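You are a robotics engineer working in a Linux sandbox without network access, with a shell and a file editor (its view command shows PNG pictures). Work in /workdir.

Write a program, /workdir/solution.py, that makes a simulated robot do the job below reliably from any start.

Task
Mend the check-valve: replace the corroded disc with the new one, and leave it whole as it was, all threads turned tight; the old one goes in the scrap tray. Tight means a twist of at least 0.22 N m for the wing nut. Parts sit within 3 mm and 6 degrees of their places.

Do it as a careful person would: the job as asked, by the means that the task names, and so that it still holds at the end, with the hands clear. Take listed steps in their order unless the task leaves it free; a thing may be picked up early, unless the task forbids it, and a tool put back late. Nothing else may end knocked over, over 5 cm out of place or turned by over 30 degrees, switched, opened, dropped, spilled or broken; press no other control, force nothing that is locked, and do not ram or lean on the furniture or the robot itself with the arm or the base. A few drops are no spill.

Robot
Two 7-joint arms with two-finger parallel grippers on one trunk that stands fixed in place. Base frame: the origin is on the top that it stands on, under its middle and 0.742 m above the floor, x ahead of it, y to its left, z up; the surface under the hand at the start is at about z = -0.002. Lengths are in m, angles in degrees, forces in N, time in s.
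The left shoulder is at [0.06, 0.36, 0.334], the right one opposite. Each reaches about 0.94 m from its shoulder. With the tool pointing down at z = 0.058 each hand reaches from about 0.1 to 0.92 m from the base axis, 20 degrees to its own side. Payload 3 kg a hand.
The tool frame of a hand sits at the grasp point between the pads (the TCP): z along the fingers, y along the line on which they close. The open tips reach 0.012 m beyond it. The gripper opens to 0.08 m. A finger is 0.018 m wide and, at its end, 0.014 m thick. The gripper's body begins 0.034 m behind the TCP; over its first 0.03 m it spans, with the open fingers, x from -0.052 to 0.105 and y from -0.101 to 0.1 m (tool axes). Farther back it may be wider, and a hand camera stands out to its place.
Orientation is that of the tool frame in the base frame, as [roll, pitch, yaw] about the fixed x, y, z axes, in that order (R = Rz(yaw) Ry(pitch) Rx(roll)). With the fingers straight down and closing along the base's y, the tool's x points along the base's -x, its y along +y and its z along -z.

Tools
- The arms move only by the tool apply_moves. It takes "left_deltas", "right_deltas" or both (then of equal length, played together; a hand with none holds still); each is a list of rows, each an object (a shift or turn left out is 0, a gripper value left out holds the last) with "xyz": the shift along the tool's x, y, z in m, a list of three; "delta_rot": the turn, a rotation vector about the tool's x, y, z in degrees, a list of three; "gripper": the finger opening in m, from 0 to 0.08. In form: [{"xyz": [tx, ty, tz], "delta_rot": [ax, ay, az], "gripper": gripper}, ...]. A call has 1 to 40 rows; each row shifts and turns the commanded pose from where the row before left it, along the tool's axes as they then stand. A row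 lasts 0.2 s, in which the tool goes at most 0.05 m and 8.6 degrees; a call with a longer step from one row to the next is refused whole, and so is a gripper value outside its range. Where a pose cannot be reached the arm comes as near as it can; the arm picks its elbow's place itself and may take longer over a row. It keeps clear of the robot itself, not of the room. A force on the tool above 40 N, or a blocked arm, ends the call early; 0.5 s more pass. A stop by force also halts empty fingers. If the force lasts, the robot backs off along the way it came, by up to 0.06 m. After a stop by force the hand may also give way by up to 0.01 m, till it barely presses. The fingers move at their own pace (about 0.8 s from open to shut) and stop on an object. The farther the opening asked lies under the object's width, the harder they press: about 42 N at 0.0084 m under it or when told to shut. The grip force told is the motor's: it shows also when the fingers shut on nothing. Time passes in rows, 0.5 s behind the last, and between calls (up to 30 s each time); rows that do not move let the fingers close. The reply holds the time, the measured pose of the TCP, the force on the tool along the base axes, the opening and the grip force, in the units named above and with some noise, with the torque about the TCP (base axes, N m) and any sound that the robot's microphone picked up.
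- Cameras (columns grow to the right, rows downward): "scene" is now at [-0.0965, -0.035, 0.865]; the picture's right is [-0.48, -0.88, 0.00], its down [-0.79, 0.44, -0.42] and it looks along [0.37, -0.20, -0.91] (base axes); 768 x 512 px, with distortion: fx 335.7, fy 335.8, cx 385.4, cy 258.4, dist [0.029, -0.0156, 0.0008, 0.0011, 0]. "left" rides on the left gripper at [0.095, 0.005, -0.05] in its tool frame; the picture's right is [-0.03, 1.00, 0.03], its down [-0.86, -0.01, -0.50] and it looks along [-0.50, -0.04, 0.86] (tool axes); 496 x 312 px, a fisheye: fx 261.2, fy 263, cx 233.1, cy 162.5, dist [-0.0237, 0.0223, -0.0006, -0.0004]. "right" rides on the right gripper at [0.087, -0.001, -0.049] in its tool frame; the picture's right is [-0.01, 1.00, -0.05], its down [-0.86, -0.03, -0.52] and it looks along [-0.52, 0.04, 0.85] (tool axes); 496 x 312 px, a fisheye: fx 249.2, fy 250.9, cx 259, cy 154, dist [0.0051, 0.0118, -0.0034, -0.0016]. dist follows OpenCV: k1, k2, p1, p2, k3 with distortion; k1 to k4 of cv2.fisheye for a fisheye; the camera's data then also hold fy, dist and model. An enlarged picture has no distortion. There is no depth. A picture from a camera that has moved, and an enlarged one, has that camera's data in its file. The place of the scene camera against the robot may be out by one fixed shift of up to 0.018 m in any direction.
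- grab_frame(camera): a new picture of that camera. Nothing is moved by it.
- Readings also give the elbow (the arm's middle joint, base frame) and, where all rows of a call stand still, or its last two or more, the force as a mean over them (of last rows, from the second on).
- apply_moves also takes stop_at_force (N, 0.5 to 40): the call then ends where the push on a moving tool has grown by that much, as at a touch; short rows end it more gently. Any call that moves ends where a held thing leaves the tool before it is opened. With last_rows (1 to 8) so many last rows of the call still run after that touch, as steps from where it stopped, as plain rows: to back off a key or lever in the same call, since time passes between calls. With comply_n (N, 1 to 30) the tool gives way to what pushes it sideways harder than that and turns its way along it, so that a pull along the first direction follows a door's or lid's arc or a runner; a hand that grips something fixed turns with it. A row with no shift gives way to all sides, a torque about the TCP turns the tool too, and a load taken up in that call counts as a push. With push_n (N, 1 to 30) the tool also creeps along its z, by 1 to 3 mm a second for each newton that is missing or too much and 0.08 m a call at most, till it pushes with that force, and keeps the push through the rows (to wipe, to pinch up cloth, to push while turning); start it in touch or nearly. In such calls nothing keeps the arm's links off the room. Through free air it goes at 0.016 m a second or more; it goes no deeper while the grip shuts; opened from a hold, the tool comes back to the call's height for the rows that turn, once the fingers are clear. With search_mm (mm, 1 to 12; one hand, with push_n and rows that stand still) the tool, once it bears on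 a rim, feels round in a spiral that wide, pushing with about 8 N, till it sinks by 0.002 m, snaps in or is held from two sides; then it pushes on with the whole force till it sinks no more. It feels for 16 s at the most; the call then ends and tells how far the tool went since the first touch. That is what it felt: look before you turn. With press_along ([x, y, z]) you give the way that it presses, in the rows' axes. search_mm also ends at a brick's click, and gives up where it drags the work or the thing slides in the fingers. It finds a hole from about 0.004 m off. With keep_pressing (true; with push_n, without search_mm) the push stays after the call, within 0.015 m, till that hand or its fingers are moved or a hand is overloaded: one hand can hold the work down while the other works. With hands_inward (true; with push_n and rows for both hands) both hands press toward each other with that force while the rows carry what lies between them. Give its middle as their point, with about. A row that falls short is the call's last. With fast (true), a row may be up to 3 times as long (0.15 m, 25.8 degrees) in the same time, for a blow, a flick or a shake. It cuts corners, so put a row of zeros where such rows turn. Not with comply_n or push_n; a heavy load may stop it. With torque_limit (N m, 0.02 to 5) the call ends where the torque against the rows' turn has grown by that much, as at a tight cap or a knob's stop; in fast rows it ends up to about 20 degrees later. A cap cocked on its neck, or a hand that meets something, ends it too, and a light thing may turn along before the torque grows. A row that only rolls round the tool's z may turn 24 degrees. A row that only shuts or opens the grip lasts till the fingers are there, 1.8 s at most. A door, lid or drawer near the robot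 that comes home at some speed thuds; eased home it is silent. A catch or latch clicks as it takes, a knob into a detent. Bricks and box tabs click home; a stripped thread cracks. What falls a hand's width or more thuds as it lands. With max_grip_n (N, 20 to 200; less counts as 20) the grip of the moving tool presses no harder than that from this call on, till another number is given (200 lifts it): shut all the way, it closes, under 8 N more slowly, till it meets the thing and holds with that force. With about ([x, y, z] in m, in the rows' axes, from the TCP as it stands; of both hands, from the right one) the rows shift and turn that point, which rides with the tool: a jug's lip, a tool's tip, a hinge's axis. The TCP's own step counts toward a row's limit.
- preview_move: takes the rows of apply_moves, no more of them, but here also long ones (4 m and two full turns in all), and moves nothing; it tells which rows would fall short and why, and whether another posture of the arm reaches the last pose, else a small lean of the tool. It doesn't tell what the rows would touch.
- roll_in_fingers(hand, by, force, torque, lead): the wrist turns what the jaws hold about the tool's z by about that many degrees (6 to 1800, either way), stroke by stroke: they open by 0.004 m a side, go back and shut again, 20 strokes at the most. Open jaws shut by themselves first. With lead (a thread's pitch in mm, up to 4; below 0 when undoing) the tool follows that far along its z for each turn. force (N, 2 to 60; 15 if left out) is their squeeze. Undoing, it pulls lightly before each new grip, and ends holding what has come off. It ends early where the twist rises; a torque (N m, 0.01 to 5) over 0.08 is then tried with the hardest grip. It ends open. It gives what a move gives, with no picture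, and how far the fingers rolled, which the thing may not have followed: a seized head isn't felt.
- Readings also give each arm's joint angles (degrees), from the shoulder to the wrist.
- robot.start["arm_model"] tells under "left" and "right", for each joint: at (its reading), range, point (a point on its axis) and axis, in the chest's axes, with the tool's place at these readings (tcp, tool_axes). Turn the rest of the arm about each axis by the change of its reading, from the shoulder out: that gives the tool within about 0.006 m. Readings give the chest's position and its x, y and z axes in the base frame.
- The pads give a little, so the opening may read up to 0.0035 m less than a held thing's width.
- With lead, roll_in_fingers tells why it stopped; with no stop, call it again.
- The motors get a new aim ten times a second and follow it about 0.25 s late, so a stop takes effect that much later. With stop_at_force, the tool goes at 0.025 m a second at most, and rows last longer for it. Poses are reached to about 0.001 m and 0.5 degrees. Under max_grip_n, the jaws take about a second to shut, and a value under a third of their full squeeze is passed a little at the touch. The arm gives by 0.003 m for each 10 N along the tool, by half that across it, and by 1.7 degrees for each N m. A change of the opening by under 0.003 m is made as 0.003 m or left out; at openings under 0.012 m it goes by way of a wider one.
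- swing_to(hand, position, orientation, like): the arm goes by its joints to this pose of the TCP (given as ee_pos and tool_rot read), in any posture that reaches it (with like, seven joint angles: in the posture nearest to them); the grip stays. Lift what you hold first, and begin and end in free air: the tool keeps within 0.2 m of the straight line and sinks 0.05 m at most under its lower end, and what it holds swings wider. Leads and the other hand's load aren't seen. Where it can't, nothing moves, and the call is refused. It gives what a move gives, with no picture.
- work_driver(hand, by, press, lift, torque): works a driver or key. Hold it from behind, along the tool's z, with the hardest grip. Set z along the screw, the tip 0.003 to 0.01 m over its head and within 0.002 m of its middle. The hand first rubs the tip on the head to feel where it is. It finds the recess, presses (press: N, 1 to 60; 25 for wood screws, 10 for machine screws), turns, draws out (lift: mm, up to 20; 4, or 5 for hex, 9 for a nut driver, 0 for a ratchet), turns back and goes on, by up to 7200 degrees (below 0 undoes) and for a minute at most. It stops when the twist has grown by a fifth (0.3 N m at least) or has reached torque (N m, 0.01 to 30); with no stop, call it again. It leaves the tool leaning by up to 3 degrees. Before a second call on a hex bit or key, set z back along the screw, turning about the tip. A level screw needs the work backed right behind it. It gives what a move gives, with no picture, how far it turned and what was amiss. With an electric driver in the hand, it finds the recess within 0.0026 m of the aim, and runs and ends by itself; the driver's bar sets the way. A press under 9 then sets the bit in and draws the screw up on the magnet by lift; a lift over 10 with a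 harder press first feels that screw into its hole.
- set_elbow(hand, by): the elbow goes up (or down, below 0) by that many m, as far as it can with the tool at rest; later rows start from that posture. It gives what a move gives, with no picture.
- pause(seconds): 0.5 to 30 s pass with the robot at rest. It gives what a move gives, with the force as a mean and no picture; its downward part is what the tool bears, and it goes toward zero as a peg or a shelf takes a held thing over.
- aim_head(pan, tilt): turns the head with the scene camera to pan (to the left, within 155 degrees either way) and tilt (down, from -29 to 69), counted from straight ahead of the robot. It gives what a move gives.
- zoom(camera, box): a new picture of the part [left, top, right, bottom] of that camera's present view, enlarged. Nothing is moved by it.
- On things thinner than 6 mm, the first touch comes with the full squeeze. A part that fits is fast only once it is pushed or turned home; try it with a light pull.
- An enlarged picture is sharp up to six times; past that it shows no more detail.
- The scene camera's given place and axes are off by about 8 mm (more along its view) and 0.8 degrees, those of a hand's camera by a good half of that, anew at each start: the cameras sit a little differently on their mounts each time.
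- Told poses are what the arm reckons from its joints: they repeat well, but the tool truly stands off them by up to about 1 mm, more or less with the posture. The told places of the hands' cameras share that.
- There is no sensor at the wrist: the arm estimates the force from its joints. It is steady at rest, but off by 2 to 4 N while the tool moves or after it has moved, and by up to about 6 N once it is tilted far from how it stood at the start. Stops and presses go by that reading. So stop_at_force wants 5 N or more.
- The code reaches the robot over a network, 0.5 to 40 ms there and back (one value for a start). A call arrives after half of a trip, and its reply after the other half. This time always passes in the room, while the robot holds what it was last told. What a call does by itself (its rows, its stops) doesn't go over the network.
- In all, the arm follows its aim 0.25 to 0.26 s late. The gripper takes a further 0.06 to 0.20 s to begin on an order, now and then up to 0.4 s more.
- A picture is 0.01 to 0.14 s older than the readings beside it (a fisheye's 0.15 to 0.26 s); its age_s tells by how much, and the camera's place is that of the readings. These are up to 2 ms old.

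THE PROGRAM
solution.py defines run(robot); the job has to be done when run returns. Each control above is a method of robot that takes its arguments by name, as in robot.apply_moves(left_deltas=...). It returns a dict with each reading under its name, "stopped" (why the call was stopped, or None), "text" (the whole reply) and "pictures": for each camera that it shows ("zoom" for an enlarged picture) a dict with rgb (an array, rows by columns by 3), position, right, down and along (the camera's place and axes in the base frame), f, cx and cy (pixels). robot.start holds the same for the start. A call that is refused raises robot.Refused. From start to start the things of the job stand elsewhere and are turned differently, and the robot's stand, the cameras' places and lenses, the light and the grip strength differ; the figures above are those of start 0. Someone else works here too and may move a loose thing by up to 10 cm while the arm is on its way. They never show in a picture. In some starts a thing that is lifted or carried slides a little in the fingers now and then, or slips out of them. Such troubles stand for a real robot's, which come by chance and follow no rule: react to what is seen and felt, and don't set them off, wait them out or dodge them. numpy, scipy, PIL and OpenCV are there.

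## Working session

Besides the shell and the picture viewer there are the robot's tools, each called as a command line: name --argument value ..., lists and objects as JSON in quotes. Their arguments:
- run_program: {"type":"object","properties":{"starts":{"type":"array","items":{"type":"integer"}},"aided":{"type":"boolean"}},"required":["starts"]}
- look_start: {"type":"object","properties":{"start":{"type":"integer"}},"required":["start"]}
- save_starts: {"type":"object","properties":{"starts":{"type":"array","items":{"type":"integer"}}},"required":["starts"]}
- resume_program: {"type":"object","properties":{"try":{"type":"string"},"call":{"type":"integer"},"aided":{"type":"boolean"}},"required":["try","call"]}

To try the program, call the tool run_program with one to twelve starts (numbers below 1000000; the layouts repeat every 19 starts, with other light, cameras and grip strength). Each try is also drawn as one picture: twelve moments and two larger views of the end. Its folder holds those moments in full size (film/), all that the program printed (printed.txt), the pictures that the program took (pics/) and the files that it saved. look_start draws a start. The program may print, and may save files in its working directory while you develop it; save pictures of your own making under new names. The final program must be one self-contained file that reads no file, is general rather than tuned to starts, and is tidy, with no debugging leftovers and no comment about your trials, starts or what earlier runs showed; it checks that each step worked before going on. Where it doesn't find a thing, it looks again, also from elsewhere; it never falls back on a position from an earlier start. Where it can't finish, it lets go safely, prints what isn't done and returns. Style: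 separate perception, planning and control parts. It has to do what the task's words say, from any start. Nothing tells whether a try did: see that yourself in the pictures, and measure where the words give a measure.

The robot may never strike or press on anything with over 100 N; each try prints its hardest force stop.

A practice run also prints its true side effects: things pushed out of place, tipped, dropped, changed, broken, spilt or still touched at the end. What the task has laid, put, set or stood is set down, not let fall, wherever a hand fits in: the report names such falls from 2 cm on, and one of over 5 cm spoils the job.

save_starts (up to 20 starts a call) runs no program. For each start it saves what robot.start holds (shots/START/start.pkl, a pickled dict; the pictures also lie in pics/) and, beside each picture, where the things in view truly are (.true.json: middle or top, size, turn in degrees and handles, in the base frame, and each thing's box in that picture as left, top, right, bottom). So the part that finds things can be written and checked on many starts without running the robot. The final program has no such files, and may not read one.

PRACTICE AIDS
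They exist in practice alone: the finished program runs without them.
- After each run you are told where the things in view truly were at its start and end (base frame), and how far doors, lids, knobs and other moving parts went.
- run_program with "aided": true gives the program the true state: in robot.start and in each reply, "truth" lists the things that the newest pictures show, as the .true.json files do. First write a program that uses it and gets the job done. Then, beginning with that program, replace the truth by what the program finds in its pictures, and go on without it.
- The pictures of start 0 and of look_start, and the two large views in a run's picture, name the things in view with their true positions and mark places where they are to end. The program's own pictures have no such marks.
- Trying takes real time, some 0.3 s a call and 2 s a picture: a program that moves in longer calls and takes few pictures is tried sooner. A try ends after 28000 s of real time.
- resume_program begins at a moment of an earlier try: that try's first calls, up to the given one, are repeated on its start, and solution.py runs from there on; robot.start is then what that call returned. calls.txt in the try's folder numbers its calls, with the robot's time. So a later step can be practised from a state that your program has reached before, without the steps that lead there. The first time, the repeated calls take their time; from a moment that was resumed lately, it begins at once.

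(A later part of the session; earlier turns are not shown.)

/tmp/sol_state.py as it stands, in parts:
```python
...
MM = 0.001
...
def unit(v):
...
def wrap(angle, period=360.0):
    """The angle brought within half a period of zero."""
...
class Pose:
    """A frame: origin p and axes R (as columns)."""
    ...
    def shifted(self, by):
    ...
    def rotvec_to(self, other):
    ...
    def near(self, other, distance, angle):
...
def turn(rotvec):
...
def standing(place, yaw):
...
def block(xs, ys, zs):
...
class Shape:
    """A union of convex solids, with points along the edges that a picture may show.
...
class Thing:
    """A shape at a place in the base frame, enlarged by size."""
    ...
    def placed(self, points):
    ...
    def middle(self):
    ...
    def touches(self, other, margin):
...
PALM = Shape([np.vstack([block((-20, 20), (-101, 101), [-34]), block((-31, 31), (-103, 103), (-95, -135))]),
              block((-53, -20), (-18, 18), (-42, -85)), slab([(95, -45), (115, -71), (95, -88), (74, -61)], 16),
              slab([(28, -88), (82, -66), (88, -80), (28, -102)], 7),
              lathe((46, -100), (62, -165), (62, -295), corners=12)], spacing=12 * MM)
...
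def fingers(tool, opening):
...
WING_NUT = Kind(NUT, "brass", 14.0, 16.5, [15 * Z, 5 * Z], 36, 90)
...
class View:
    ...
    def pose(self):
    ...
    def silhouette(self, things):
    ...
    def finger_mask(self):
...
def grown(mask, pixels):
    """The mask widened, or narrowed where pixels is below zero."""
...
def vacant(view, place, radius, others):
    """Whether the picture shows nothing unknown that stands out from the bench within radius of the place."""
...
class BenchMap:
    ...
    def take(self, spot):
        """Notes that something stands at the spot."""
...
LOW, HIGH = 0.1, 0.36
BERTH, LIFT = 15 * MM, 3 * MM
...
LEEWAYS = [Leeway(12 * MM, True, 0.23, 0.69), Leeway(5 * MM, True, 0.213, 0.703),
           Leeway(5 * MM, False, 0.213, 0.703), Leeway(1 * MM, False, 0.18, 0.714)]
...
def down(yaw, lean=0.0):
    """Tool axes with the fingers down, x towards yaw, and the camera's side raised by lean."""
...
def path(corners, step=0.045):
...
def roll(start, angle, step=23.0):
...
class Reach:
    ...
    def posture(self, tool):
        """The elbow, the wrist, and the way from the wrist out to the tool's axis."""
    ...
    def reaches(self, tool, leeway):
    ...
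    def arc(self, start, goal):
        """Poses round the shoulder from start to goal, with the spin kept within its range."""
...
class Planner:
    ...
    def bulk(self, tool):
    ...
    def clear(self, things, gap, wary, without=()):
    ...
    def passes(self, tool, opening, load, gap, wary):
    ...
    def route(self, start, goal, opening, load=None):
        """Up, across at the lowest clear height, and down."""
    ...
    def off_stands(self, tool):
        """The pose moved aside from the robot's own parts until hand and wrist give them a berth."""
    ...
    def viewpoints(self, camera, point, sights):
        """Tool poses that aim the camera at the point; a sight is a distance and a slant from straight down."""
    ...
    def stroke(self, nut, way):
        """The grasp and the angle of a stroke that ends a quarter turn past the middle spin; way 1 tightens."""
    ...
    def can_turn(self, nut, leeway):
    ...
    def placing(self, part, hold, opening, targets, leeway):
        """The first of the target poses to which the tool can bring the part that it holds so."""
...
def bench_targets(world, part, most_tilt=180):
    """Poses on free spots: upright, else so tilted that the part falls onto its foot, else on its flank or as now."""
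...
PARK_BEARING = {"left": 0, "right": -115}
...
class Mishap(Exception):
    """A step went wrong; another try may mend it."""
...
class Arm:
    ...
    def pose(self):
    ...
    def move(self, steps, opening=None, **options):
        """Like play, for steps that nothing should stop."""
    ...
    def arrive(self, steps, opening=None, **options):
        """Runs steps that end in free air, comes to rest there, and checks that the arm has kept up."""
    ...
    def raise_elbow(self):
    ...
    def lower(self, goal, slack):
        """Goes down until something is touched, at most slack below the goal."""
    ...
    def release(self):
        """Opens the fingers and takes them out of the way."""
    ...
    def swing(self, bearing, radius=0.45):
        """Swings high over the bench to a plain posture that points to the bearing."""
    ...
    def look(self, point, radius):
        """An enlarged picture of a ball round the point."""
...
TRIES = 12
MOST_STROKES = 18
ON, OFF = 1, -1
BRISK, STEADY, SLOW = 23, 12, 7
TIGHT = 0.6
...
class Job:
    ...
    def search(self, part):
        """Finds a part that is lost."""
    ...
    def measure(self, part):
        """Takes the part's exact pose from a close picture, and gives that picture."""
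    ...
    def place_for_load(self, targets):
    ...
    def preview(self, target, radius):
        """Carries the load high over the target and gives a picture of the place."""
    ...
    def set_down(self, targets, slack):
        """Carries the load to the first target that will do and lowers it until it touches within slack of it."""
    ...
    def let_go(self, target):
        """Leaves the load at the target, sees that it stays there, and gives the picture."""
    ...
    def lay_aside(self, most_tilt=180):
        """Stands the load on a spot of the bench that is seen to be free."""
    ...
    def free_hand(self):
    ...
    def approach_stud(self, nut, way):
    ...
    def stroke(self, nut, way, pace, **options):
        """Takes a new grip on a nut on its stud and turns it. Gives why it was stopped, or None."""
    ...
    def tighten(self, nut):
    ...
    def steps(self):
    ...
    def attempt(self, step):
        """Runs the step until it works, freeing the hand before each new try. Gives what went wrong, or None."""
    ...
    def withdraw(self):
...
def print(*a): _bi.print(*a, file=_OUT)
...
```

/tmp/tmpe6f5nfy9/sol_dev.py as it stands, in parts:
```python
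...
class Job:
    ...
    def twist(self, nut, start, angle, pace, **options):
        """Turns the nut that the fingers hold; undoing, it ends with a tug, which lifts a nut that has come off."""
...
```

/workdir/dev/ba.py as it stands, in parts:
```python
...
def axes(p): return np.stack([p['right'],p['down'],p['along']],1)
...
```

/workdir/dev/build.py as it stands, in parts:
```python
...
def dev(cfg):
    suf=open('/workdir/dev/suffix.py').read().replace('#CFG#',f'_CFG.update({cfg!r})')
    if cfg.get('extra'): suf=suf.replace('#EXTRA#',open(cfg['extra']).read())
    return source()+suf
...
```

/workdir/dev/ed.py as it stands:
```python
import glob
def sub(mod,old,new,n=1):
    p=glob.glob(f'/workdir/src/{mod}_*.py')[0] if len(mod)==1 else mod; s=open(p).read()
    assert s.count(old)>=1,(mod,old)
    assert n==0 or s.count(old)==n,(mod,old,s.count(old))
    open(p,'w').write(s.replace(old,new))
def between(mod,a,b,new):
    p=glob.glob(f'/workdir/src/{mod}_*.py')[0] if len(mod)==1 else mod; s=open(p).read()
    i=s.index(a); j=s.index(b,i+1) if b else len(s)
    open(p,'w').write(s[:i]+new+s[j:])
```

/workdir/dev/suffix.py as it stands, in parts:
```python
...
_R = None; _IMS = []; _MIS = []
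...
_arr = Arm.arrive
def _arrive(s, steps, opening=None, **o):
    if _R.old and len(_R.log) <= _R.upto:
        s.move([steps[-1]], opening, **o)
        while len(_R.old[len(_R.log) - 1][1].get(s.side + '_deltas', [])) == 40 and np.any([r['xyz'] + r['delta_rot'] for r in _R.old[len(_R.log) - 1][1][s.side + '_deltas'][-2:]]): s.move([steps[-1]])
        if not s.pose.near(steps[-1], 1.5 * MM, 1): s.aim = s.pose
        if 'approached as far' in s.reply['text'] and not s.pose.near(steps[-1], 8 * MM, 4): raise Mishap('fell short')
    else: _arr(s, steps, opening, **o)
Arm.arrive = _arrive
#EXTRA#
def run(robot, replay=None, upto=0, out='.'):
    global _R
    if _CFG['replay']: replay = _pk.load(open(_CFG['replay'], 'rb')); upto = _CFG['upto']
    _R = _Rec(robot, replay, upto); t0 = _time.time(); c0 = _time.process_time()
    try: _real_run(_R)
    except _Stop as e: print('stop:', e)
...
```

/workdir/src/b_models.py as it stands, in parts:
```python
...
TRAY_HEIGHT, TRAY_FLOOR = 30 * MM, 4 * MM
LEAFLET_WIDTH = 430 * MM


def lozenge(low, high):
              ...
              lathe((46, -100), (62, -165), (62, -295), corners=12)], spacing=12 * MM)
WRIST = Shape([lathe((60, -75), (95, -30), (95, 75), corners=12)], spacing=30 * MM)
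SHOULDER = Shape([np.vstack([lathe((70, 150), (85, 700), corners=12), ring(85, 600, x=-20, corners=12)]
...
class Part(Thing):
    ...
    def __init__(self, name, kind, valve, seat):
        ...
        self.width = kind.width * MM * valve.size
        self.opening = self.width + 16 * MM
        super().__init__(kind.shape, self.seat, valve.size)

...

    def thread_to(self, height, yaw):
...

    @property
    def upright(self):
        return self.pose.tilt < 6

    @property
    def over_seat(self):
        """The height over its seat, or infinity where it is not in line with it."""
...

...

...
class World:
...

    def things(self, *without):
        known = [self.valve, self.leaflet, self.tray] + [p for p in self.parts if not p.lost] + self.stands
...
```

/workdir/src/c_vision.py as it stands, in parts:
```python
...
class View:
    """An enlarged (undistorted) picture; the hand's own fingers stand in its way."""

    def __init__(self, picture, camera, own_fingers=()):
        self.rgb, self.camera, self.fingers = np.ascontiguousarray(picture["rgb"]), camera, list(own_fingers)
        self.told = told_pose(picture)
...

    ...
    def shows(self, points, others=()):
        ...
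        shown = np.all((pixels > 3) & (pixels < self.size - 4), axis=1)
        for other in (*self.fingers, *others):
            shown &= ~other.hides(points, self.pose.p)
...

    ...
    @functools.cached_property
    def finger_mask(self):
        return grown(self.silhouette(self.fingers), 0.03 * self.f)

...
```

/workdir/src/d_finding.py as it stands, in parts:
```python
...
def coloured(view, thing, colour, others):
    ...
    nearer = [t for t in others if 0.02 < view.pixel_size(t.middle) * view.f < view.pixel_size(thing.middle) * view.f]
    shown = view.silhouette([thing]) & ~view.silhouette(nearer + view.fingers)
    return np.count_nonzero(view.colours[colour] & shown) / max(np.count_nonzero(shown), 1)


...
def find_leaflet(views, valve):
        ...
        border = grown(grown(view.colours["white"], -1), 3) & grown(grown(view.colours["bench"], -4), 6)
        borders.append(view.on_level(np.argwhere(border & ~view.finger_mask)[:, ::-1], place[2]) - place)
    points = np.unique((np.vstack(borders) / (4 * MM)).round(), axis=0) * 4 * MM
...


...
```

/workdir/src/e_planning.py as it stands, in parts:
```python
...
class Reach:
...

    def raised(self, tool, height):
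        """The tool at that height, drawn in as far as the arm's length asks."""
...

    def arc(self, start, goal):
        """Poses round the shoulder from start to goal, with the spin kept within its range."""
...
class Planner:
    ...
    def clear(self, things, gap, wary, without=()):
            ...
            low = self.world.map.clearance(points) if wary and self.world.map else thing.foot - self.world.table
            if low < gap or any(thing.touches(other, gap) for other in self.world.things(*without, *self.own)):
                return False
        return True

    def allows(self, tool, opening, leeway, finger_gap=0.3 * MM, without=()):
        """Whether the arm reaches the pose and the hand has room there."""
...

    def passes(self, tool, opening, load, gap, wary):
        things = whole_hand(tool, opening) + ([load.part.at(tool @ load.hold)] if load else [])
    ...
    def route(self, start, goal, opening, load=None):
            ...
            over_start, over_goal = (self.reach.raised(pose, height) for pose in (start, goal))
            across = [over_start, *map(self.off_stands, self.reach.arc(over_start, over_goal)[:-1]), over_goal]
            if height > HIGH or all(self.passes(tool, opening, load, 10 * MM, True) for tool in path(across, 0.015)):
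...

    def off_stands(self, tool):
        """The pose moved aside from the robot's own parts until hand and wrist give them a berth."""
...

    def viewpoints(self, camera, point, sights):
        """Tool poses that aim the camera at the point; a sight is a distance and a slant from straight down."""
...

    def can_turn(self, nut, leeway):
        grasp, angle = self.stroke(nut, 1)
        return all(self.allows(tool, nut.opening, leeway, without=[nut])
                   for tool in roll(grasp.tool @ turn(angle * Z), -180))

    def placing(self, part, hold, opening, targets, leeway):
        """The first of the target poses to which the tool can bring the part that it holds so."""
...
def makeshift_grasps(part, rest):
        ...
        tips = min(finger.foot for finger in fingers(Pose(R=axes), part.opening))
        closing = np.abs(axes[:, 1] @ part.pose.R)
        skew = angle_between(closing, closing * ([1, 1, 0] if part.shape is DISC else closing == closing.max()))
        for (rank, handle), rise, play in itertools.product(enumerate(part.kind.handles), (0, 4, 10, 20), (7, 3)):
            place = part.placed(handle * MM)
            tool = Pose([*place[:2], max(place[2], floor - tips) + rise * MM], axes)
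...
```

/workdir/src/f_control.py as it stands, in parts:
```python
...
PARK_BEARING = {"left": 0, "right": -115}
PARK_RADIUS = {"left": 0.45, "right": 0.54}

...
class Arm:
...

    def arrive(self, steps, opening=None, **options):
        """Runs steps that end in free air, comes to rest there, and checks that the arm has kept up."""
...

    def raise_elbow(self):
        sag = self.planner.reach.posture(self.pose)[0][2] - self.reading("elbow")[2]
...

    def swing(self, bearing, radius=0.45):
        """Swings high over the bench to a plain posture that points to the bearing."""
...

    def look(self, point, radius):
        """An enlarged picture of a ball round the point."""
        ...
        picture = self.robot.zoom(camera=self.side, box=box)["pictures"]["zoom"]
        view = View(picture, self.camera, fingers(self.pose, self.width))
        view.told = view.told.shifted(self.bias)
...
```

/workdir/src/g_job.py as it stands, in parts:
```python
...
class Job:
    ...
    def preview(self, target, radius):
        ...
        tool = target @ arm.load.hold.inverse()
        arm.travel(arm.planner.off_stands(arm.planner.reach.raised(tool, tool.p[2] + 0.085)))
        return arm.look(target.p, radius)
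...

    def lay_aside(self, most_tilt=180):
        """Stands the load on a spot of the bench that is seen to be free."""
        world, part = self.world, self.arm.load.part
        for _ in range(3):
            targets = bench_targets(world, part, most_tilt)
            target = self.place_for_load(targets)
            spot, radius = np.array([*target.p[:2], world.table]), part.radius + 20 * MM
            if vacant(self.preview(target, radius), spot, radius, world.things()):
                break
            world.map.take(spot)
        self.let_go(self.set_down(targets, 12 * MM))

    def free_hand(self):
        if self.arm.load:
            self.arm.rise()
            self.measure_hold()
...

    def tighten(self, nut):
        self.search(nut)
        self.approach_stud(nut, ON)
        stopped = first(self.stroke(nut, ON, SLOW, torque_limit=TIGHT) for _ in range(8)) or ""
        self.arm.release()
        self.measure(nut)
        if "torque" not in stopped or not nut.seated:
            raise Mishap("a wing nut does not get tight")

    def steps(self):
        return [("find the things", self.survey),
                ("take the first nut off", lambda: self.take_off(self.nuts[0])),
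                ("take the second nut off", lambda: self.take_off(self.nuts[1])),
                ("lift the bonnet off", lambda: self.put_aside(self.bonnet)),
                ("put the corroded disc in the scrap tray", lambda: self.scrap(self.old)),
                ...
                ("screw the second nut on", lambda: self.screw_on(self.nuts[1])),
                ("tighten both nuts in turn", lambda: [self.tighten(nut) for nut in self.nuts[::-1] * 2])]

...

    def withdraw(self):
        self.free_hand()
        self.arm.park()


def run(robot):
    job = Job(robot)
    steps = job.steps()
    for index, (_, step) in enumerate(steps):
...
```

View /workdir/pics/v.png

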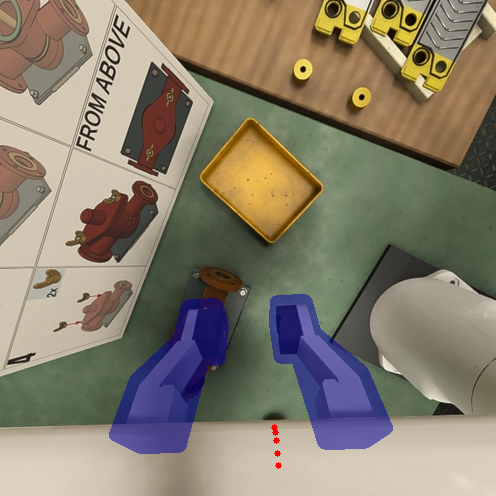

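```bash
cd /workdir/dev && python3 calls.py 037_start53 50 52 | cut -c1-330; cat > /tmp/q3.py <<'E'
import sys,pickle,glob; sys.path.insert(0,'/workdir/src')
from g_job import *
from scipy.optimize import least_squares
np.set_printoptions(precision=3,suppress=True)
S=pickle.load(open('/workdir/shots/0/start.pkl','rb'))
chest=Pose(S["chest position"], np.transpose(S["chest axes"]))
def fk(side,q):
    M=S['arm_model'][side]; T=Pose()
    for p,a,q0,qi in zip(M['point'],M['axis'],M['at'],q):
        T=T@Pose(p)@turn(np.array(a)*(qi-q0))@Pose(-np.array(p))
    return chest@T@Pose(M['tcp'],np.transpose(M['tool_axes']))
def ik(side,goal,q0,j3):
    f=lambda q: np.r_[(fk(side,q).p-goal.p)*1e3,fk(side,q).rotvec_to(goal),q[2]-j3]
    return least_squares(f,q0).x
def reach(side,a,b):
    P=np.vstack([Thing(PALM,fk(side,a+s*(b-a))).placed(PALM.corners) for s in np.linspace(0,1,21)])
    return P.min(0),P.max(0)
for r in (.38,.42,.45):
    goal=Pose([.06+r,.36,.4],down(180))
    q=q0=ik('left',goal,np.array([0,-20,0,130,0,70,0.]),0); print(r,q0)
    for j3 in (-20,-40,-60,-80):
        q=ik('left',goal,q,j3); print(q.round(),reach('left',q,q0))
for s in range(19):
    T=pickle.load(open(f'/workdir/shots/{s}/start.pkl','rb')); print(s,T['right_ee_pos'],T['right_tool_rot'],T['right_joint angles'],T['left_ee_pos'],T['left_tool_rot'][2])
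E
python3 /tmp/q3.py
```

```text
50 apply l 11  119.8 [0.3904, -0.4084, 0.38] [179.6, -30.2, -45.0] J [69, 41, 0, 61, -14, 51, -150] E [0.16, 0.11, 0.52] F [-0.9, 0.3, -1.5] T 0.06 w 0.0298 
51 swing l 0 {'hand': 'left', 'position': [0.51, 0.3601, 0.39999999999999997], 'orientation': [180, 0, -180.0], 'like': [-0.0, -20, 0, 130, 0, 70, 0]} 122.7 [0.6208, 0.0971, 0.4247] [168.6, 1.3, 93.4] J [27, 4, -1, 103, -5, 63, -58] E [0.15, 0.31, 0.64] F [-1.0, -0.9, -2.1] T -0.06 w 0.0298 stopped (left hand): the force on the 
52 swing r 0 {'hand': 'right', 'position': [0.45840668318964833, -0.1506821355863148, 0.39999999999999997], 'orientation': [180, 0, -152.2943995410593], 'like': [27.70560045894069, -20, 0, 130, 0, 70, 0]} 127.2 [0.4589, -0.1502, 0.3996] [179.9, -0.2, -152.2] J [26, -19, 1, 129, 0, 70, 0] E [0.04, -0.37, 0.66] F [0.4, 0.7, 0.2] T
0.38 [ -0.044 -32.285   0.    139.997   0.006  72.287  -0.017]
[ 24. -35. -20. 140. -12.  74.  11.] (array([0.323, 0.257, 0.434]), array([0.502, 0.463, 0.699]))
[ 51. -44. -40. 138. -27.  80.  25.] (array([0.313, 0.255, 0.434]), array([0.502, 0.465, 0.719]))
[ 83. -72. -53. 133. -49. 103.  47.] (array([0.272, 0.244, 0.431]), array([0.514, 0.483, 0.779]))
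[ 84. -67. -56. 129. -43. 104.  45.] (array([0.28 , 0.246, 0.424]), array([0.552, 0.486, 0.779]))
0.42 [ -0.043 -24.845   0.    134.055   0.006  70.789  -0.015]
[ 23. -27. -20. 134.  -9.  72.   8.] (array([0.364, 0.257, 0.434]), array([0.542, 0.463, 0.699]))
[ 48. -34. -40. 133. -22.  75.  19.] (array([0.357, 0.256, 0.434]), array([0.542, 0.464, 0.715]))
[ 85. -65. -57. 129. -49.  98.  44.] (array([0.311, 0.243, 0.433]), array([0.548, 0.483, 0.79 ]))
[ 86. -59. -61. 123. -42. 100.  40.] (array([0.322, 0.245, 0.426]), array([0.589, 0.484, 0.787]))
0.45 [ -0.041 -19.442  -0.    129.244   0.006  70.198  -0.014]
[ 23. -21. -20. 129.  -7.  71.   6.] (array([0.394, 0.257, 0.434]), array([0.572, 0.463, 0.698]))
[ 46. -26. -40. 129. -17.  73.  15.] (array([0.389, 0.256, 0.434]), array([0.572, 0.464, 0.711]))
[ 82. -54. -60. 126. -45.  89.  37.] (array([0.351, 0.246, 0.434]), array([0.572, 0.478, 0.785]))
[ 87. -52. -64. 119. -40.  96.  36.] (array([0.355, 0.245, 0.428]), array([0.616, 0.481, 0.789]))
0 [0.4555, -0.4935, 0.3214] [180.0, 0.0, 180.0] [-19.5, -21.8, 0.8, 143.2, 0.3, 58.6, -18.9] [0.5595, -0.0458, 0.3571] 180.0
1 [0.4004, -0.5019, 0.3629] [-180.0, 0.0, -179.9] [-21.9, -33.4, -0.6, 146.3, -0.4, 67.1, -22.3] [0.4759, -0.0927, 0.3772] -179.9
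2 [0.4011, -0.4736, 0.3688] [180.0, 0.0, 179.9] [-17.5, -35.4, -0.8, 146.9, -0.5, 68.6, -17.9] [0.5595, -0.0847, 0.3058] 179.8
3 [0.4127, -0.5575, 0.336] [180.0, 0.0, 179.9] [-29.5, -25.3, 0.3, 143.9, 0.1, 61.3, -29.3] [0.5074, -0.0987, 0.3334] -180.0
4 [0.3489, -0.5211, 0.3743] [-179.9, -0.1, -180.0] [-27.2, -41.4, -1.6, 150.0, -1.2, 71.5, -28.0] [0.6176, -0.0782, 0.3123] 180.0
5 [0.3405, -0.4115, 0.3027] [179.9, 0.1, -180.0] [2.5, -50.1, -12.8, 164.8, -10.7, 64.9, -1.2] [0.6069, -0.0019, 0.3123] 179.9
6 [0.3792, -0.3966, 0.379] [-180.0, 0.0, -179.9] [-3.1, -43.6, -2.9, 150.6, -2.1, 73.0, -4.6] [0.5656, -0.0545, 0.3638] -179.9
7 [0.343, -0.4081, 0.3665] [180.0, 0.0, -180.0] [-8.1, -50.9, -1.3, 156.5, -1.1, 74.4, -8.6] [0.5498, -0.09, 0.3658] 180.0
8 [0.3714, -0.469, 0.2885] [-180.0, 0.1, 179.9] [-23.8, -37.3, 4.6, 160.2, 3.3, 56.9, -21.9] [0.6408, -0.0075, 0.2786] 179.9
9 [0.4139, -0.529, 0.2872] [-179.9, 0.0, -179.8] [-25.2, -24.1, -0.4, 150.6, -0.3, 53.5, -25.5] [0.5641, -0.019, 0.2845] 180.0
10 [0.4145, -0.5516, 0.3701] [-179.9, -0.1, -180.0] [-27.4, -27.1, -0.8, 140.3, -0.5, 66.8, -27.9] [0.5603, -0.096, 0.2821] 179.9
11 [0.4124, -0.5058, 0.3781] [-180.0, 0.0, -179.9] [-21.2, -31.5, -1.2, 142.6, -0.6, 68.9, -22.0] [0.5692, -0.0131, 0.3097] -180.0
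12 [0.3542, -0.4655, 0.3424] [-180.0, 0.0, -179.9] [-19.6, -44.3, -0.1, 156.5, -0.1, 67.9, -19.7] [0.5574, -0.0519, 0.3175] -180.0
13 [0.3729, -0.4769, 0.2773] [179.9, -0.1, 180.0] [-23.7, -35.1, 3.3, 160.5, 2.3, 54.7, -22.3] [0.4831, -0.0444, 0.3816] 180.0
14 [0.3693, -0.3866, 0.3713] [180.0, -0.1, 180.0] [-2.4, -45.7, -2.1, 153.0, -1.6, 72.8, -3.3] [0.5903, -0.0211, 0.3221] 180.0
15 [0.3449, -0.4395, 0.3446] [-180.0, 0.1, -180.0] [-8.6, -48.7, -6.1, 158.4, -4.9, 70.1, -11.1] [0.5577, -0.046, 0.3609] 180.0
16 [0.3653, -0.5639, 0.3015] [180.0, 0.1, -179.9] [-35.2, -30.3, 1.4, 153.3, 0.9, 56.9, -34.5] [0.5979, -0.0256, 0.3364] -180.0
17 [0.3951, -0.4804, 0.3238] [-179.9, 0.0, -180.0] [-20.1, -34.1, 0.4, 152.7, 0.2, 61.3, -19.9] [0.5262, -0.0946, 0.285] 180.0
18 [0.4674, -0.4738, 0.3413] [-180.0, 0.0, 180.0] [-15.5, -22.1, -0.1, 140.4, -0.1, 61.7, -15.5] [0.6122, -0.041, 0.2974] -180.0
```

```bash
cd /workdir/dev && python3 tseq.py nut 24 1 > /tmp/nut_before.txt 2>&1 & 
cd /workdir/dev && sleep 5 && cat > /tmp/e1.py <<'E'
from ed import *
# palm hides
sub('b','''WRIST = Shape(''','''PALM_FRONT = Shape([block((-20, 22), (-101, 101), (-33, -60))])
WRIST = Shape(''')
sub('c','''the hand's own fingers stand in its way."""

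    def __init__(self, picture, camera, own_fingers=()):
        self.rgb, self.camera, self.fingers = np.ascontiguousarray(picture["rgb"]), camera, list(own_fingers)''','''the parts of the camera's own hand stand in its way."""

    def __init__(self, picture, camera, hand=()):
        self.rgb, self.camera, self.hand = np.ascontiguousarray(picture["rgb"]), camera, list(hand)''')
sub('c','(*self.fingers, *others)','(*self.hand, *others)')
sub('c','''    def finger_mask(self):
        return grown(self.silhouette(self.fingers)''','''    def hand_mask(self):
        return grown(self.silhouette(self.hand)''')
sub('d','view.fingers','view.hand'); sub('d','finger_mask','hand_mask',0)
sub('f','fingers(self.pose, self.width))','fingers(self.pose, self.width) + [Thing(PALM_FRONT, self.pose)])')
# opening
sub('b','self.opening = self.width + 16 * MM','self.opening = self.width + 14 * MM')
# wall
sub('b','''LEAFLET_WIDTH = 430 * MM
''','''LEAFLET_WIDTH = 430 * MM
LEAST_BENCH_DEPTH = 600 * MM
''')
sub('b','''    def things(self, *without):''','''    @property
    def back(self):
        """How far ahead a hand may go: a wall may stand right behind the leaflet."""
        return self.leaflet.middle[0] + 0.085 if self.leaflet else LEAST_BENCH_DEPTH

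    def things(self, *without):''')
sub('e','''            if low < gap or any(thing.touches(other, gap) for other in self.world.things(*without, *self.own)):
                return False
''','''            if low < gap or points[:, 0].max() > self.world.back + 1 * MM:
                return False
            if any(thing.touches(other, gap) for other in self.world.things(*without, *self.own)):
                return False
''')
between('e','    def allows(','    def passes(','''    def fits(self, tool, leeway, without=()):
        """Whether the arm reaches the pose and the hand's body has room there."""
        return self.reach.reaches(tool, leeway) and self.clear(self.bulk(tool), leeway.gap, leeway.wary, without)

    def allows(self, tool, opening, leeway, finger_gap=0.3 * MM, without=()):
        return self.fits(tool, leeway, without) and self.clear(fingers(tool, opening), finger_gap, leeway.wary, without)

''')
between('e','    def off_stands(','    def viewpoints(','''    def in_bounds(self, tool):
        """The pose moved aside until hand and wrist keep off the back wall and the robot's own parts."""
        tool = self.reach.unfolded(tool.shifted(min(self.world.back - tool(PALM.corners)[:, 0].max(), 0) * X))
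        for stand in self.world.stands:
            while stand not in self.own and any(thing.touches(stand, self.berth) for thing in self.bulk(tool)):
                tool = tool.shifted(5 * MM * unit((tool.p - stand.pose.p) * [1, 1, 0]))
        return tool

''')
sub('e','self.off_stands','self.in_bounds',0); sub('g','off_stands','in_bounds')
between('e','    def raised(','    def arc(','''    def span(self, tool):
        return np.linalg.norm(self.posture(tool)[1] - self.shoulder)

    def raised(self, tool, height):
        """The tool at that height, drawn in as far as the arm's length asks."""
        longest = max(self.span(tool) + 3 * MM, LEEWAYS[0].stretched)
        tool = tool.shifted((height - tool.p[2]) * Z)
        while self.span(tool) > longest:
            tool = tool.shifted(5 * MM * unit((self.shoulder - tool.p) * [1, 1, 0]))
        return tool

    def unfolded(self, tool):
        """The tool moved out as far as the elbow's limit asks."""
        outward = unit((tool.p - self.shoulder) * [1, 1, 0])
        while self.span(tool) < LEEWAYS[1].bent:
            tool = tool.shifted(5 * MM * outward)
        return tool

    def plain(self, bearing, radius):
        """The pose high over the bench in which the arm points to the bearing without any twist."""
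        return Pose(standing([*self.shoulder[:2], HIGH + 0.04], bearing)(radius * X), down(bearing + 180))

''')
between('e','    def can_turn(','    def placing(','''    def can_turn(self, nut, leeway):
        grasp, angle = self.stroke(nut, 1)
        return all(self.fits(tool, leeway, [nut]) for tool in roll(grasp.tool @ turn(angle * Z), -180))

''')
sub('e','''        closing = np.abs(axes[:, 1] @ part.pose.R)
''','''        closing = np.abs(axes[:, 1] @ part.pose.R)
        if part.kind is WING_NUT and closing[2] > 0.55:  # a finger would wedge between the wings
            continue
''')
# control
sub('f','''PARK_RADIUS = {"left": 0.45, "right": 0.54}''','''DRAWN_IN = 0.42
PARK_RADIUS = {"left": DRAWN_IN, "right": 0.54}''')
between('f','    def arrive(','    def raise_elbow(','''    def arrive(self, steps, opening=None):
        """Runs steps that end in free air and comes to rest there; tells whether the arm has kept up."""
        goal = steps[-1]
        self.move(steps + [goal] * 2, opening)
        if not self.pose.near(goal, 1.5 * MM, 1):
            self.aim = self.pose
        return self.pose.near(goal, 8 * MM, 4)

    def travel(self, goal, opening=None):
        """Goes through free air to the goal; after a route that failed, the next gives the other arm more room."""
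        self.raise_elbow()
        arrived = self.arrive(self.planner.route(self.aim, goal, max(self.width, opening or 0), self.load), opening)
        self.planner.berth = min(self.planner.berth + BERTH, 0.08) if "meet" in self.reply["text"] else BERTH
        if not arrived:
            raise Mishap(f"the {self.side} arm fell short of its goal")

''')
between('f','    def swing(','    def look(','''    def swing(self, bearing, radius=DRAWN_IN):
        """Swings by its joints to the plain posture that points to the bearing."""
        reach = self.planner.reach
        self.reply = self.robot.swing_to(
            hand=self.side, position=reach.plain(bearing, radius).p.tolist(),
            orientation=[180, 0, float(wrap(bearing + 180))],
            like=[float(reach.swing_sense * bearing), -20, 0, 130, 0, 70, 0])
        self.aim = self.pose
        if self.reply["stopped"]:
            raise Mishap(f"the {self.side} arm was stopped: {self.reply['stopped']}")

    def park(self):
        """Draws the arm in first, since a swing from any other posture would bulge far out."""
        self.travel(self.planner.reach.plain(PARK_BEARING[self.side] / 3, DRAWN_IN))
        self.swing(PARK_BEARING[self.side], PARK_RADIUS[self.side])

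''')
# job
between('g','    def lay_aside(','    def free_hand(','''    def lay_aside(self, most_tilt=180):
        """Stands the load on a spot of the bench that is seen to be free; a spot that fails is not tried again."""
        world, part = self.world, self.arm.load.part
        for count in range(TRIES):
            targets = bench_targets(world, part, most_tilt)
            target = self.place_for_load(targets)
            spot, radius = np.array([*target.p[:2], world.table]), part.radius + 20 * MM
            try:
                if vacant(self.preview(target, radius), spot, radius, world.things()) or count >= 2:
                    return self.let_go(self.set_down(targets, 12 * MM))
            finally:
                if self.arm.load:
                    world.map.take(spot)

''')
between('g','    def tighten(','    def steps(','''    def tighten(self, nut):
        """Looks before each stroke, since a nut that is getting tight turns in the fingers."""
        self.search(nut)
        for _ in range(MOST_STROKES):
            self.approach_stud(nut, ON)
            stopped = self.stroke(nut, ON, SLOW, torque_limit=TIGHT) or ""
            self.arm.release()
            if stopped:
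                break
        self.measure(nut)
        if "torque" not in stopped or not nut.seated:
            raise Mishap("a wing nut does not get tight")

''')
sub('g','''                ("tighten both nuts in turn", lambda: [self.tighten(nut) for nut in self.nuts[::-1] * 2])]''','''                ("tighten the second nut", lambda: self.tighten(self.nuts[1])),
                ("tighten the first nut", lambda: self.tighten(self.nuts[0])),
                ("check that the second nut is still tight", lambda: self.tighten(self.nuts[1])),
                ("check that the first nut is still tight", lambda: self.tighten(self.nuts[0]))]''')
between('g','    def withdraw(','\n\ndef run(','''    def withdraw(self):
        """Empties the hand, at worst by setting its load straight down, and parks the arm."""
        arm = self.arm
        if self.attempt(self.free_hand) and arm.load:
            arm.lower(arm.aim.shifted((self.world.table - arm.load.part.foot) * Z), 10 * MM)
            arm.release()
        arm.park()
''')
s=open('suffix.py').read()
i=s.index('def _arrive'); j=s.index('Arm.arrive = _arrive')
s=s[:i]+'''def _arrive(s, steps, opening=None):
    if _R.old and len(_R.log) <= _R.upto:
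        s.move([steps[-1]], opening)
        while len(_R.old[len(_R.log) - 1][1].get(s.side + '_deltas', [])) == 40 and np.any([r['xyz'] + r['delta_rot'] for r in _R.old[len(_R.log) - 1][1][s.side + '_deltas'][-2:]]): s.move([steps[-1]])
        if not s.pose.near(steps[-1], 1.5 * MM, 1): s.aim = s.pose
        return not ('approached as far' in s.reply['text'] and not s.pose.near(steps[-1], 8 * MM, 4))
    return _arr(s, steps, opening)
'''+s[j:]
open('suffix.py','w').write(s)
E
cp -r ../src /tmp/src_037 && python3 -c "import sys; sys.path.insert(0,'.'); exec(open('/tmp/e1.py').read())" && cd .. && python3 dev/build.py && cat dev/tseq.py dev/tplan.py; wait; cat /tmp/nut_before.txt
```

```text
1791 lines
import sys,time; sys.path[:0]=['/workdir/src','/workdir/dev','/workdir']
from trand import *
rng=np.random.default_rng(int(sys.argv[3]) if len(sys.argv)>3 else 0); C=collections.Counter()
for i in range(int(sys.argv[2])):
    s,w,PL,part,tilt=sample(rng,sys.argv[1]); t0=time.time(); out=[]
    if tilt==0: continue
    loc=(w.valve.local(part.middle)*1e3).round()[:2]
    for n in range(4):
        g=None
        for rest in (part.kind.topple,part.kind.flank,180):
            G=list(makeshift_grasps(part,rest)); T=bench_targets(w,part,rest)
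            for k,h in itertools.product(leeways_for(part),('left','right')):
                g=PL[h].transfer(part,G,T,k)
                if g: break
            if g: break
        if not g: out.append('NONE'); break
        hold=g.tool.inverse()@part.pose
        t=first(PL[h].placing(part,hold,g.opening,T,k) for k in leeways_for(part))
        out.append(f'{h[0]}{LEEWAYS.index(k)} tier{rest} lean{180-g.tool.tilt:.0f} skew{abs(wrap(heading(g.tool.R[:,1])-90-heading(part.pose.R[:,2]),180)):.0f} o{g.opening*1e3:.0f} ->{t.tilt:.0f}')
        part.pose=t
        if t.tilt<part.kind.topple+1: break
    print(i,s,tilt,loc,out,f'{time.time()-t0:.0f}s',flush=True)
import sys,pickle,time; sys.path[:0]=['/workdir/src','/workdir/dev','/workdir']
from f_control import *
from tab import truth
np.set_printoptions(precision=3,suppress=True)
def setup(s):
    d=pickle.load(open(f'/workdir/shots/{s}/start.pkl','rb')); T=truth(s)
    chest=Pose(d['chest position'],np.array(d['chest axes']).T)
    RE={h:Reach(d['arm_model'][h],chest) for h in('left','right')}
    w=World([standing(r.shoulder*[1,1,0],PARK_BEARING[h]) for h,r in RE.items()])
    b=T['valve bonnet'][0]; nd=T['new disc'][0]; tz=nd['foot_top_z'][0]
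    w.valve=Thing(BODY,standing([*b['centre'][:2],tz],b['yaw']),b['size'][0]/.1376)
    l=T['valve leaflet'][0]; w.leaflet=Thing(leaflet_shape(l['size'][0]+.02),standing([*l['centre'][:2],tz],l['yaw']+90)@Pose([-l['size'][1]/2,0,0]))
    t=T['scrap tray'][0]; w.tray=Thing(tray_shape(*t['size'][:2]),standing([*t['centre'][:2],tz],t['yaw']))
    nuts=[Part('nut',WING_NUT,w.valve,[x,0,NUT_SEAT]) for x in(-STUD_X,STUD_X)]; bon=Part('b',VALVE_BONNET,w.valve,[0,0,BONNET_SEAT]); old=Part('o',OLD_DISC,w.valve,[0,0,DISC_SEAT]); new=Part('n',NEW_DISC,w.valve,[0,0,DISC_SEAT]); new.pose=Pose([*nd['centre'][:2],tz])
    return w,{h:Planner(w,RE[h]) for h in RE},nuts,bon,old,new
if __name__=='__main__':
  for s in range(19):
    w,PL,nuts,bon,old,new=setup(s)
    o=f'{s:2d} V{w.valve.pose.p[:2].round(2)} T{w.tray.pose.p[:2].round(2)} D{new.pose.p[:2].round(2)}'
    t0=time.time()
    for part,tg,parts in [(nuts[0],seat_targets(w,nuts[0]),nuts+[bon,new]),(nuts[1],seat_targets(w,nuts[1]),nuts+[bon,new]),(bon,seat_targets(w,bon),[new,bon]),(old,tray_targets(w,old),[new,old]),(new,seat_targets(w,new),[new])]:
        w.parts=parts; r='NONE'
        for k,h in itertools.product(range(4),('left','right')):
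            g=PL[h].transfer(part,tg,LEEWAYS[k])
            if part.kind is WING_NUT and not PL[h].can_turn(part,LEEWAYS[k]): continue
            if g: r=f'{h[0]}{k} lean{180-g.tilt:3.0f}'; break
        o+=f' | {part.name} {r}'
    print(o,round(time.time()-t0,1))
0 8 90 [-121. -123.] ['r1 tier36 lean0 skew15 o49 ->36'] 3s
1 2 116 [-56.  21.] ['NONE'] 14s
4 8 90 [-170.  -43.] ['l1 tier36 lean10 skew0 o48 ->30'] 2s
5 2 116 [-250.    8.] ['l1 tier90 lean0 skew0 o48 ->90', 'l1 tier36 lean10 skew0 o48 ->30'] 7s
6 8 90 [  49. -136.] ['l1 tier36 lean10 skew0 o48 ->30'] 2s
7 11 116 [96. 51.] ['r1 tier90 lean29 skew81 o26 ->90', 'l1 tier36 lean20 skew15 o51 ->30'] 7s
8 4 90 [  34. -128.] ['l1 tier90 lean16 skew88 o31 ->90', 'l1 tier36 lean40 skew15 o48 ->30'] 8s
10 0 90 [-39.  32.] ['NONE'] 27s
11 8 90 [  -9. -148.] ['l1 tier90 lean16 skew73 o40 ->90', 'l1 tier36 lean27 skew15 o48 ->30'] 11s
12 1 90 [-100.   50.] ['l1 tier36 lean32 skew21 o28 ->36'] 2s
13 14 90 [231.  71.] ['r1 tier36 lean30 skew0 o48 ->36'] 3s
14 6 90 [-159.   62.] ['l1 tier36 lean10 skew0 o48 ->30'] 2s
15 13 116 [-209. -131.] ['l1 tier36 lean47 skew0 o49 ->36'] 2s
18 7 90 [-299.   69.] ['l1 tier36 lean10 skew0 o49 ->30'] 2s
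20 2 116 [  12. -101.] ['l3 tier180 lean15 skew30 o48 ->116', 'l1 tier90 lean0 skew0 o48 ->90', 'l1 tier36 lean10 skew0 o48 ->30'] 19s
21 18 90 [-194.  -88.] ['l1 tier36 lean10 skew0 o50 ->30'] 2s
22 1 90 [-72. -47.] ['l1 tier90 lean54 skew90 o24 ->90', 'l1 tier36 lean0 skew0 o49 ->36'] 9s
```

```bash
cd /workdir/dev && python3 tseq.py nut 24 1 2>&1 | diff - /tmp/nut_before.txt | grep '^<' ; cat trand.py | head -40
```

```text
< 1 2 116 [-56.  21.] ['NONE'] 7s
< 4 8 90 [-170.  -43.] ['l1 tier36 lean10 skew0 o48 ->30'] 1s
< 5 2 116 [-250.    8.] ['l1 tier90 lean0 skew0 o48 ->90', 'l1 tier36 lean10 skew0 o48 ->30'] 6s
< 7 11 116 [96. 51.] ['NONE'] 6s
< 8 4 90 [  34. -128.] ['l1 tier90 lean30 skew30 o42 ->90', 'l1 tier36 lean40 skew15 o48 ->30'] 5s
< 10 0 90 [-39.  32.] ['NONE'] 10s
< 11 8 90 [  -9. -148.] ['l1 tier90 lean0 skew0 o48 ->90', 'l1 tier36 lean27 skew15 o48 ->30'] 9s
< 12 1 90 [-100.   50.] ['l1 tier36 lean16 skew2 o38 ->36'] 2s
< 20 2 116 [  12. -101.] ['l3 tier180 lean15 skew30 o48 ->116', 'l1 tier90 lean0 skew0 o48 ->90', 'l1 tier36 lean10 skew0 o48 ->30'] 13s
< 22 1 90 [-72. -47.] ['r1 tier90 lean51 skew33 o22 ->90', 'l1 tier36 lean10 skew0 o49 ->30'] 7s
import sys,time; sys.path[:0]=['/workdir/src','/workdir/dev','/workdir']
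from g_job import *
from tplan import setup
import collections
class FakeMap:
    def __init__(s,w):
        s.w=w; s.cells=block(np.arange(.1,.55,.01),np.arange(-.5,.18,.01),[w.table]); s.room=np.min([s.cells[:,0]-.0,.6-s.cells[:,0],s.cells[:,1]+.55,.2-s.cells[:,1]],0)
    def clearance(s,p): return p[:,2].min()-s.w.table
def sample(rng,kind):
    s=rng.integers(19); w,PL,nuts,bon,old,new=setup(s); w.map=FakeMap(w)
    w.parts=nuts+[bon,new]
    if kind!='nut':
        for p in nuts+[bon]: p.pose=standing(free_spots(w,p)[0],p.pose.yaw)
    part={'nut':nuts[0],'disc':new,'bonnet':bon}[kind]
    tilt=rng.choice({'nut':[0,90,90,116],'disc':[0,60,109,109,109],'bonnet':[124.5,124.5,180]}[kind])
    R=(turn(rng.uniform(0,360)*Z)@turn(tilt*X)@turn((rng.choice([0,19]) if kind=='nut' and tilt==90 else 0)*Z))
    while True:
        p=w.valve.pose.p+np.r_[rng.normal(size=2)*[.08,.11]+[-.02,.02],0]
        part.pose=R.shifted(p); part.pose=part.pose.shifted((w.table-part.foot)*Z)
        if kind=='nut' and w.valve.distance(p+[0,0,.003])[0]<0: part.pose=part.pose.shifted(.0075*Z)
        elif np.all(np.abs(w.tray.local(p)[:2])<w.tray.shape.corners.max(0)[:2]): part.pose=part.pose.shifted(.0045*Z)
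        if not any(part.touches(t,.0002) for t in w.things(part)) and w.leaflet.local(p)[0]<0: return s,w,PL,part,tilt
if __name__=='__main__':
  rng=np.random.default_rng(int(sys.argv[3]) if len(sys.argv)>3 else 0); C=collections.Counter()
  for i in range(int(sys.argv[2])):
    s,w,PL,part,tilt=sample(rng,sys.argv[1]); t0=time.time(); G=makeshift_grasps(part); t1=time.time(); T=bench_targets(w,part); g=None
    for k,h in itertools.product(leeways_for(part),('left','right')):
        g=PL[h].transfer(part,G,T,k)
        if g: break
    loc=(w.valve.local(part.middle)*1e3).round()[:2]
    if g:
        t=PL[h].placing(part,g.tool.inverse()@part.pose,g.opening,T,k); C['rest%d'%round(t.tilt)]+=1
        print(i,s,tilt,loc,h[0],LEEWAYS.index(k),'idx',G.index(g),len(G),'skew',round(abs(wrap(heading(g.tool.R[:,1])-90-heading(part.pose.R[:,2]),180))),'open',round(g.opening*1e3),'rest',round(t.tilt),f'{t1-t0:.1f} {time.time()-t1:.1f}s',flush=True)
    else: C['none']+=1; print(i,s,tilt,loc,'NONE',[t.radius.round(2) for t in w.things(part) if part.touches(t,.02)],f'{time.time()-t1:.1f}s',flush=True)
  print(C)
```

```bash
cd /workdir/dev && python3 - <<'E'
import sys; sys.path.insert(0,'.')
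from ed import *
sub('g','''        for count in range(TRIES):
            targets = bench''','''        for tries_left in (2, 1, 0):
            targets = bench''')
sub('g','or count >= 2:','or not tries_left:')
E
cd .. && grep -h "bare False" runs/*/debug.txt | wc -l; grep -h "bare True" runs/*/debug.txt | wc -l; python3 dev/build.py
```

```text
5
98
1791 lines
```

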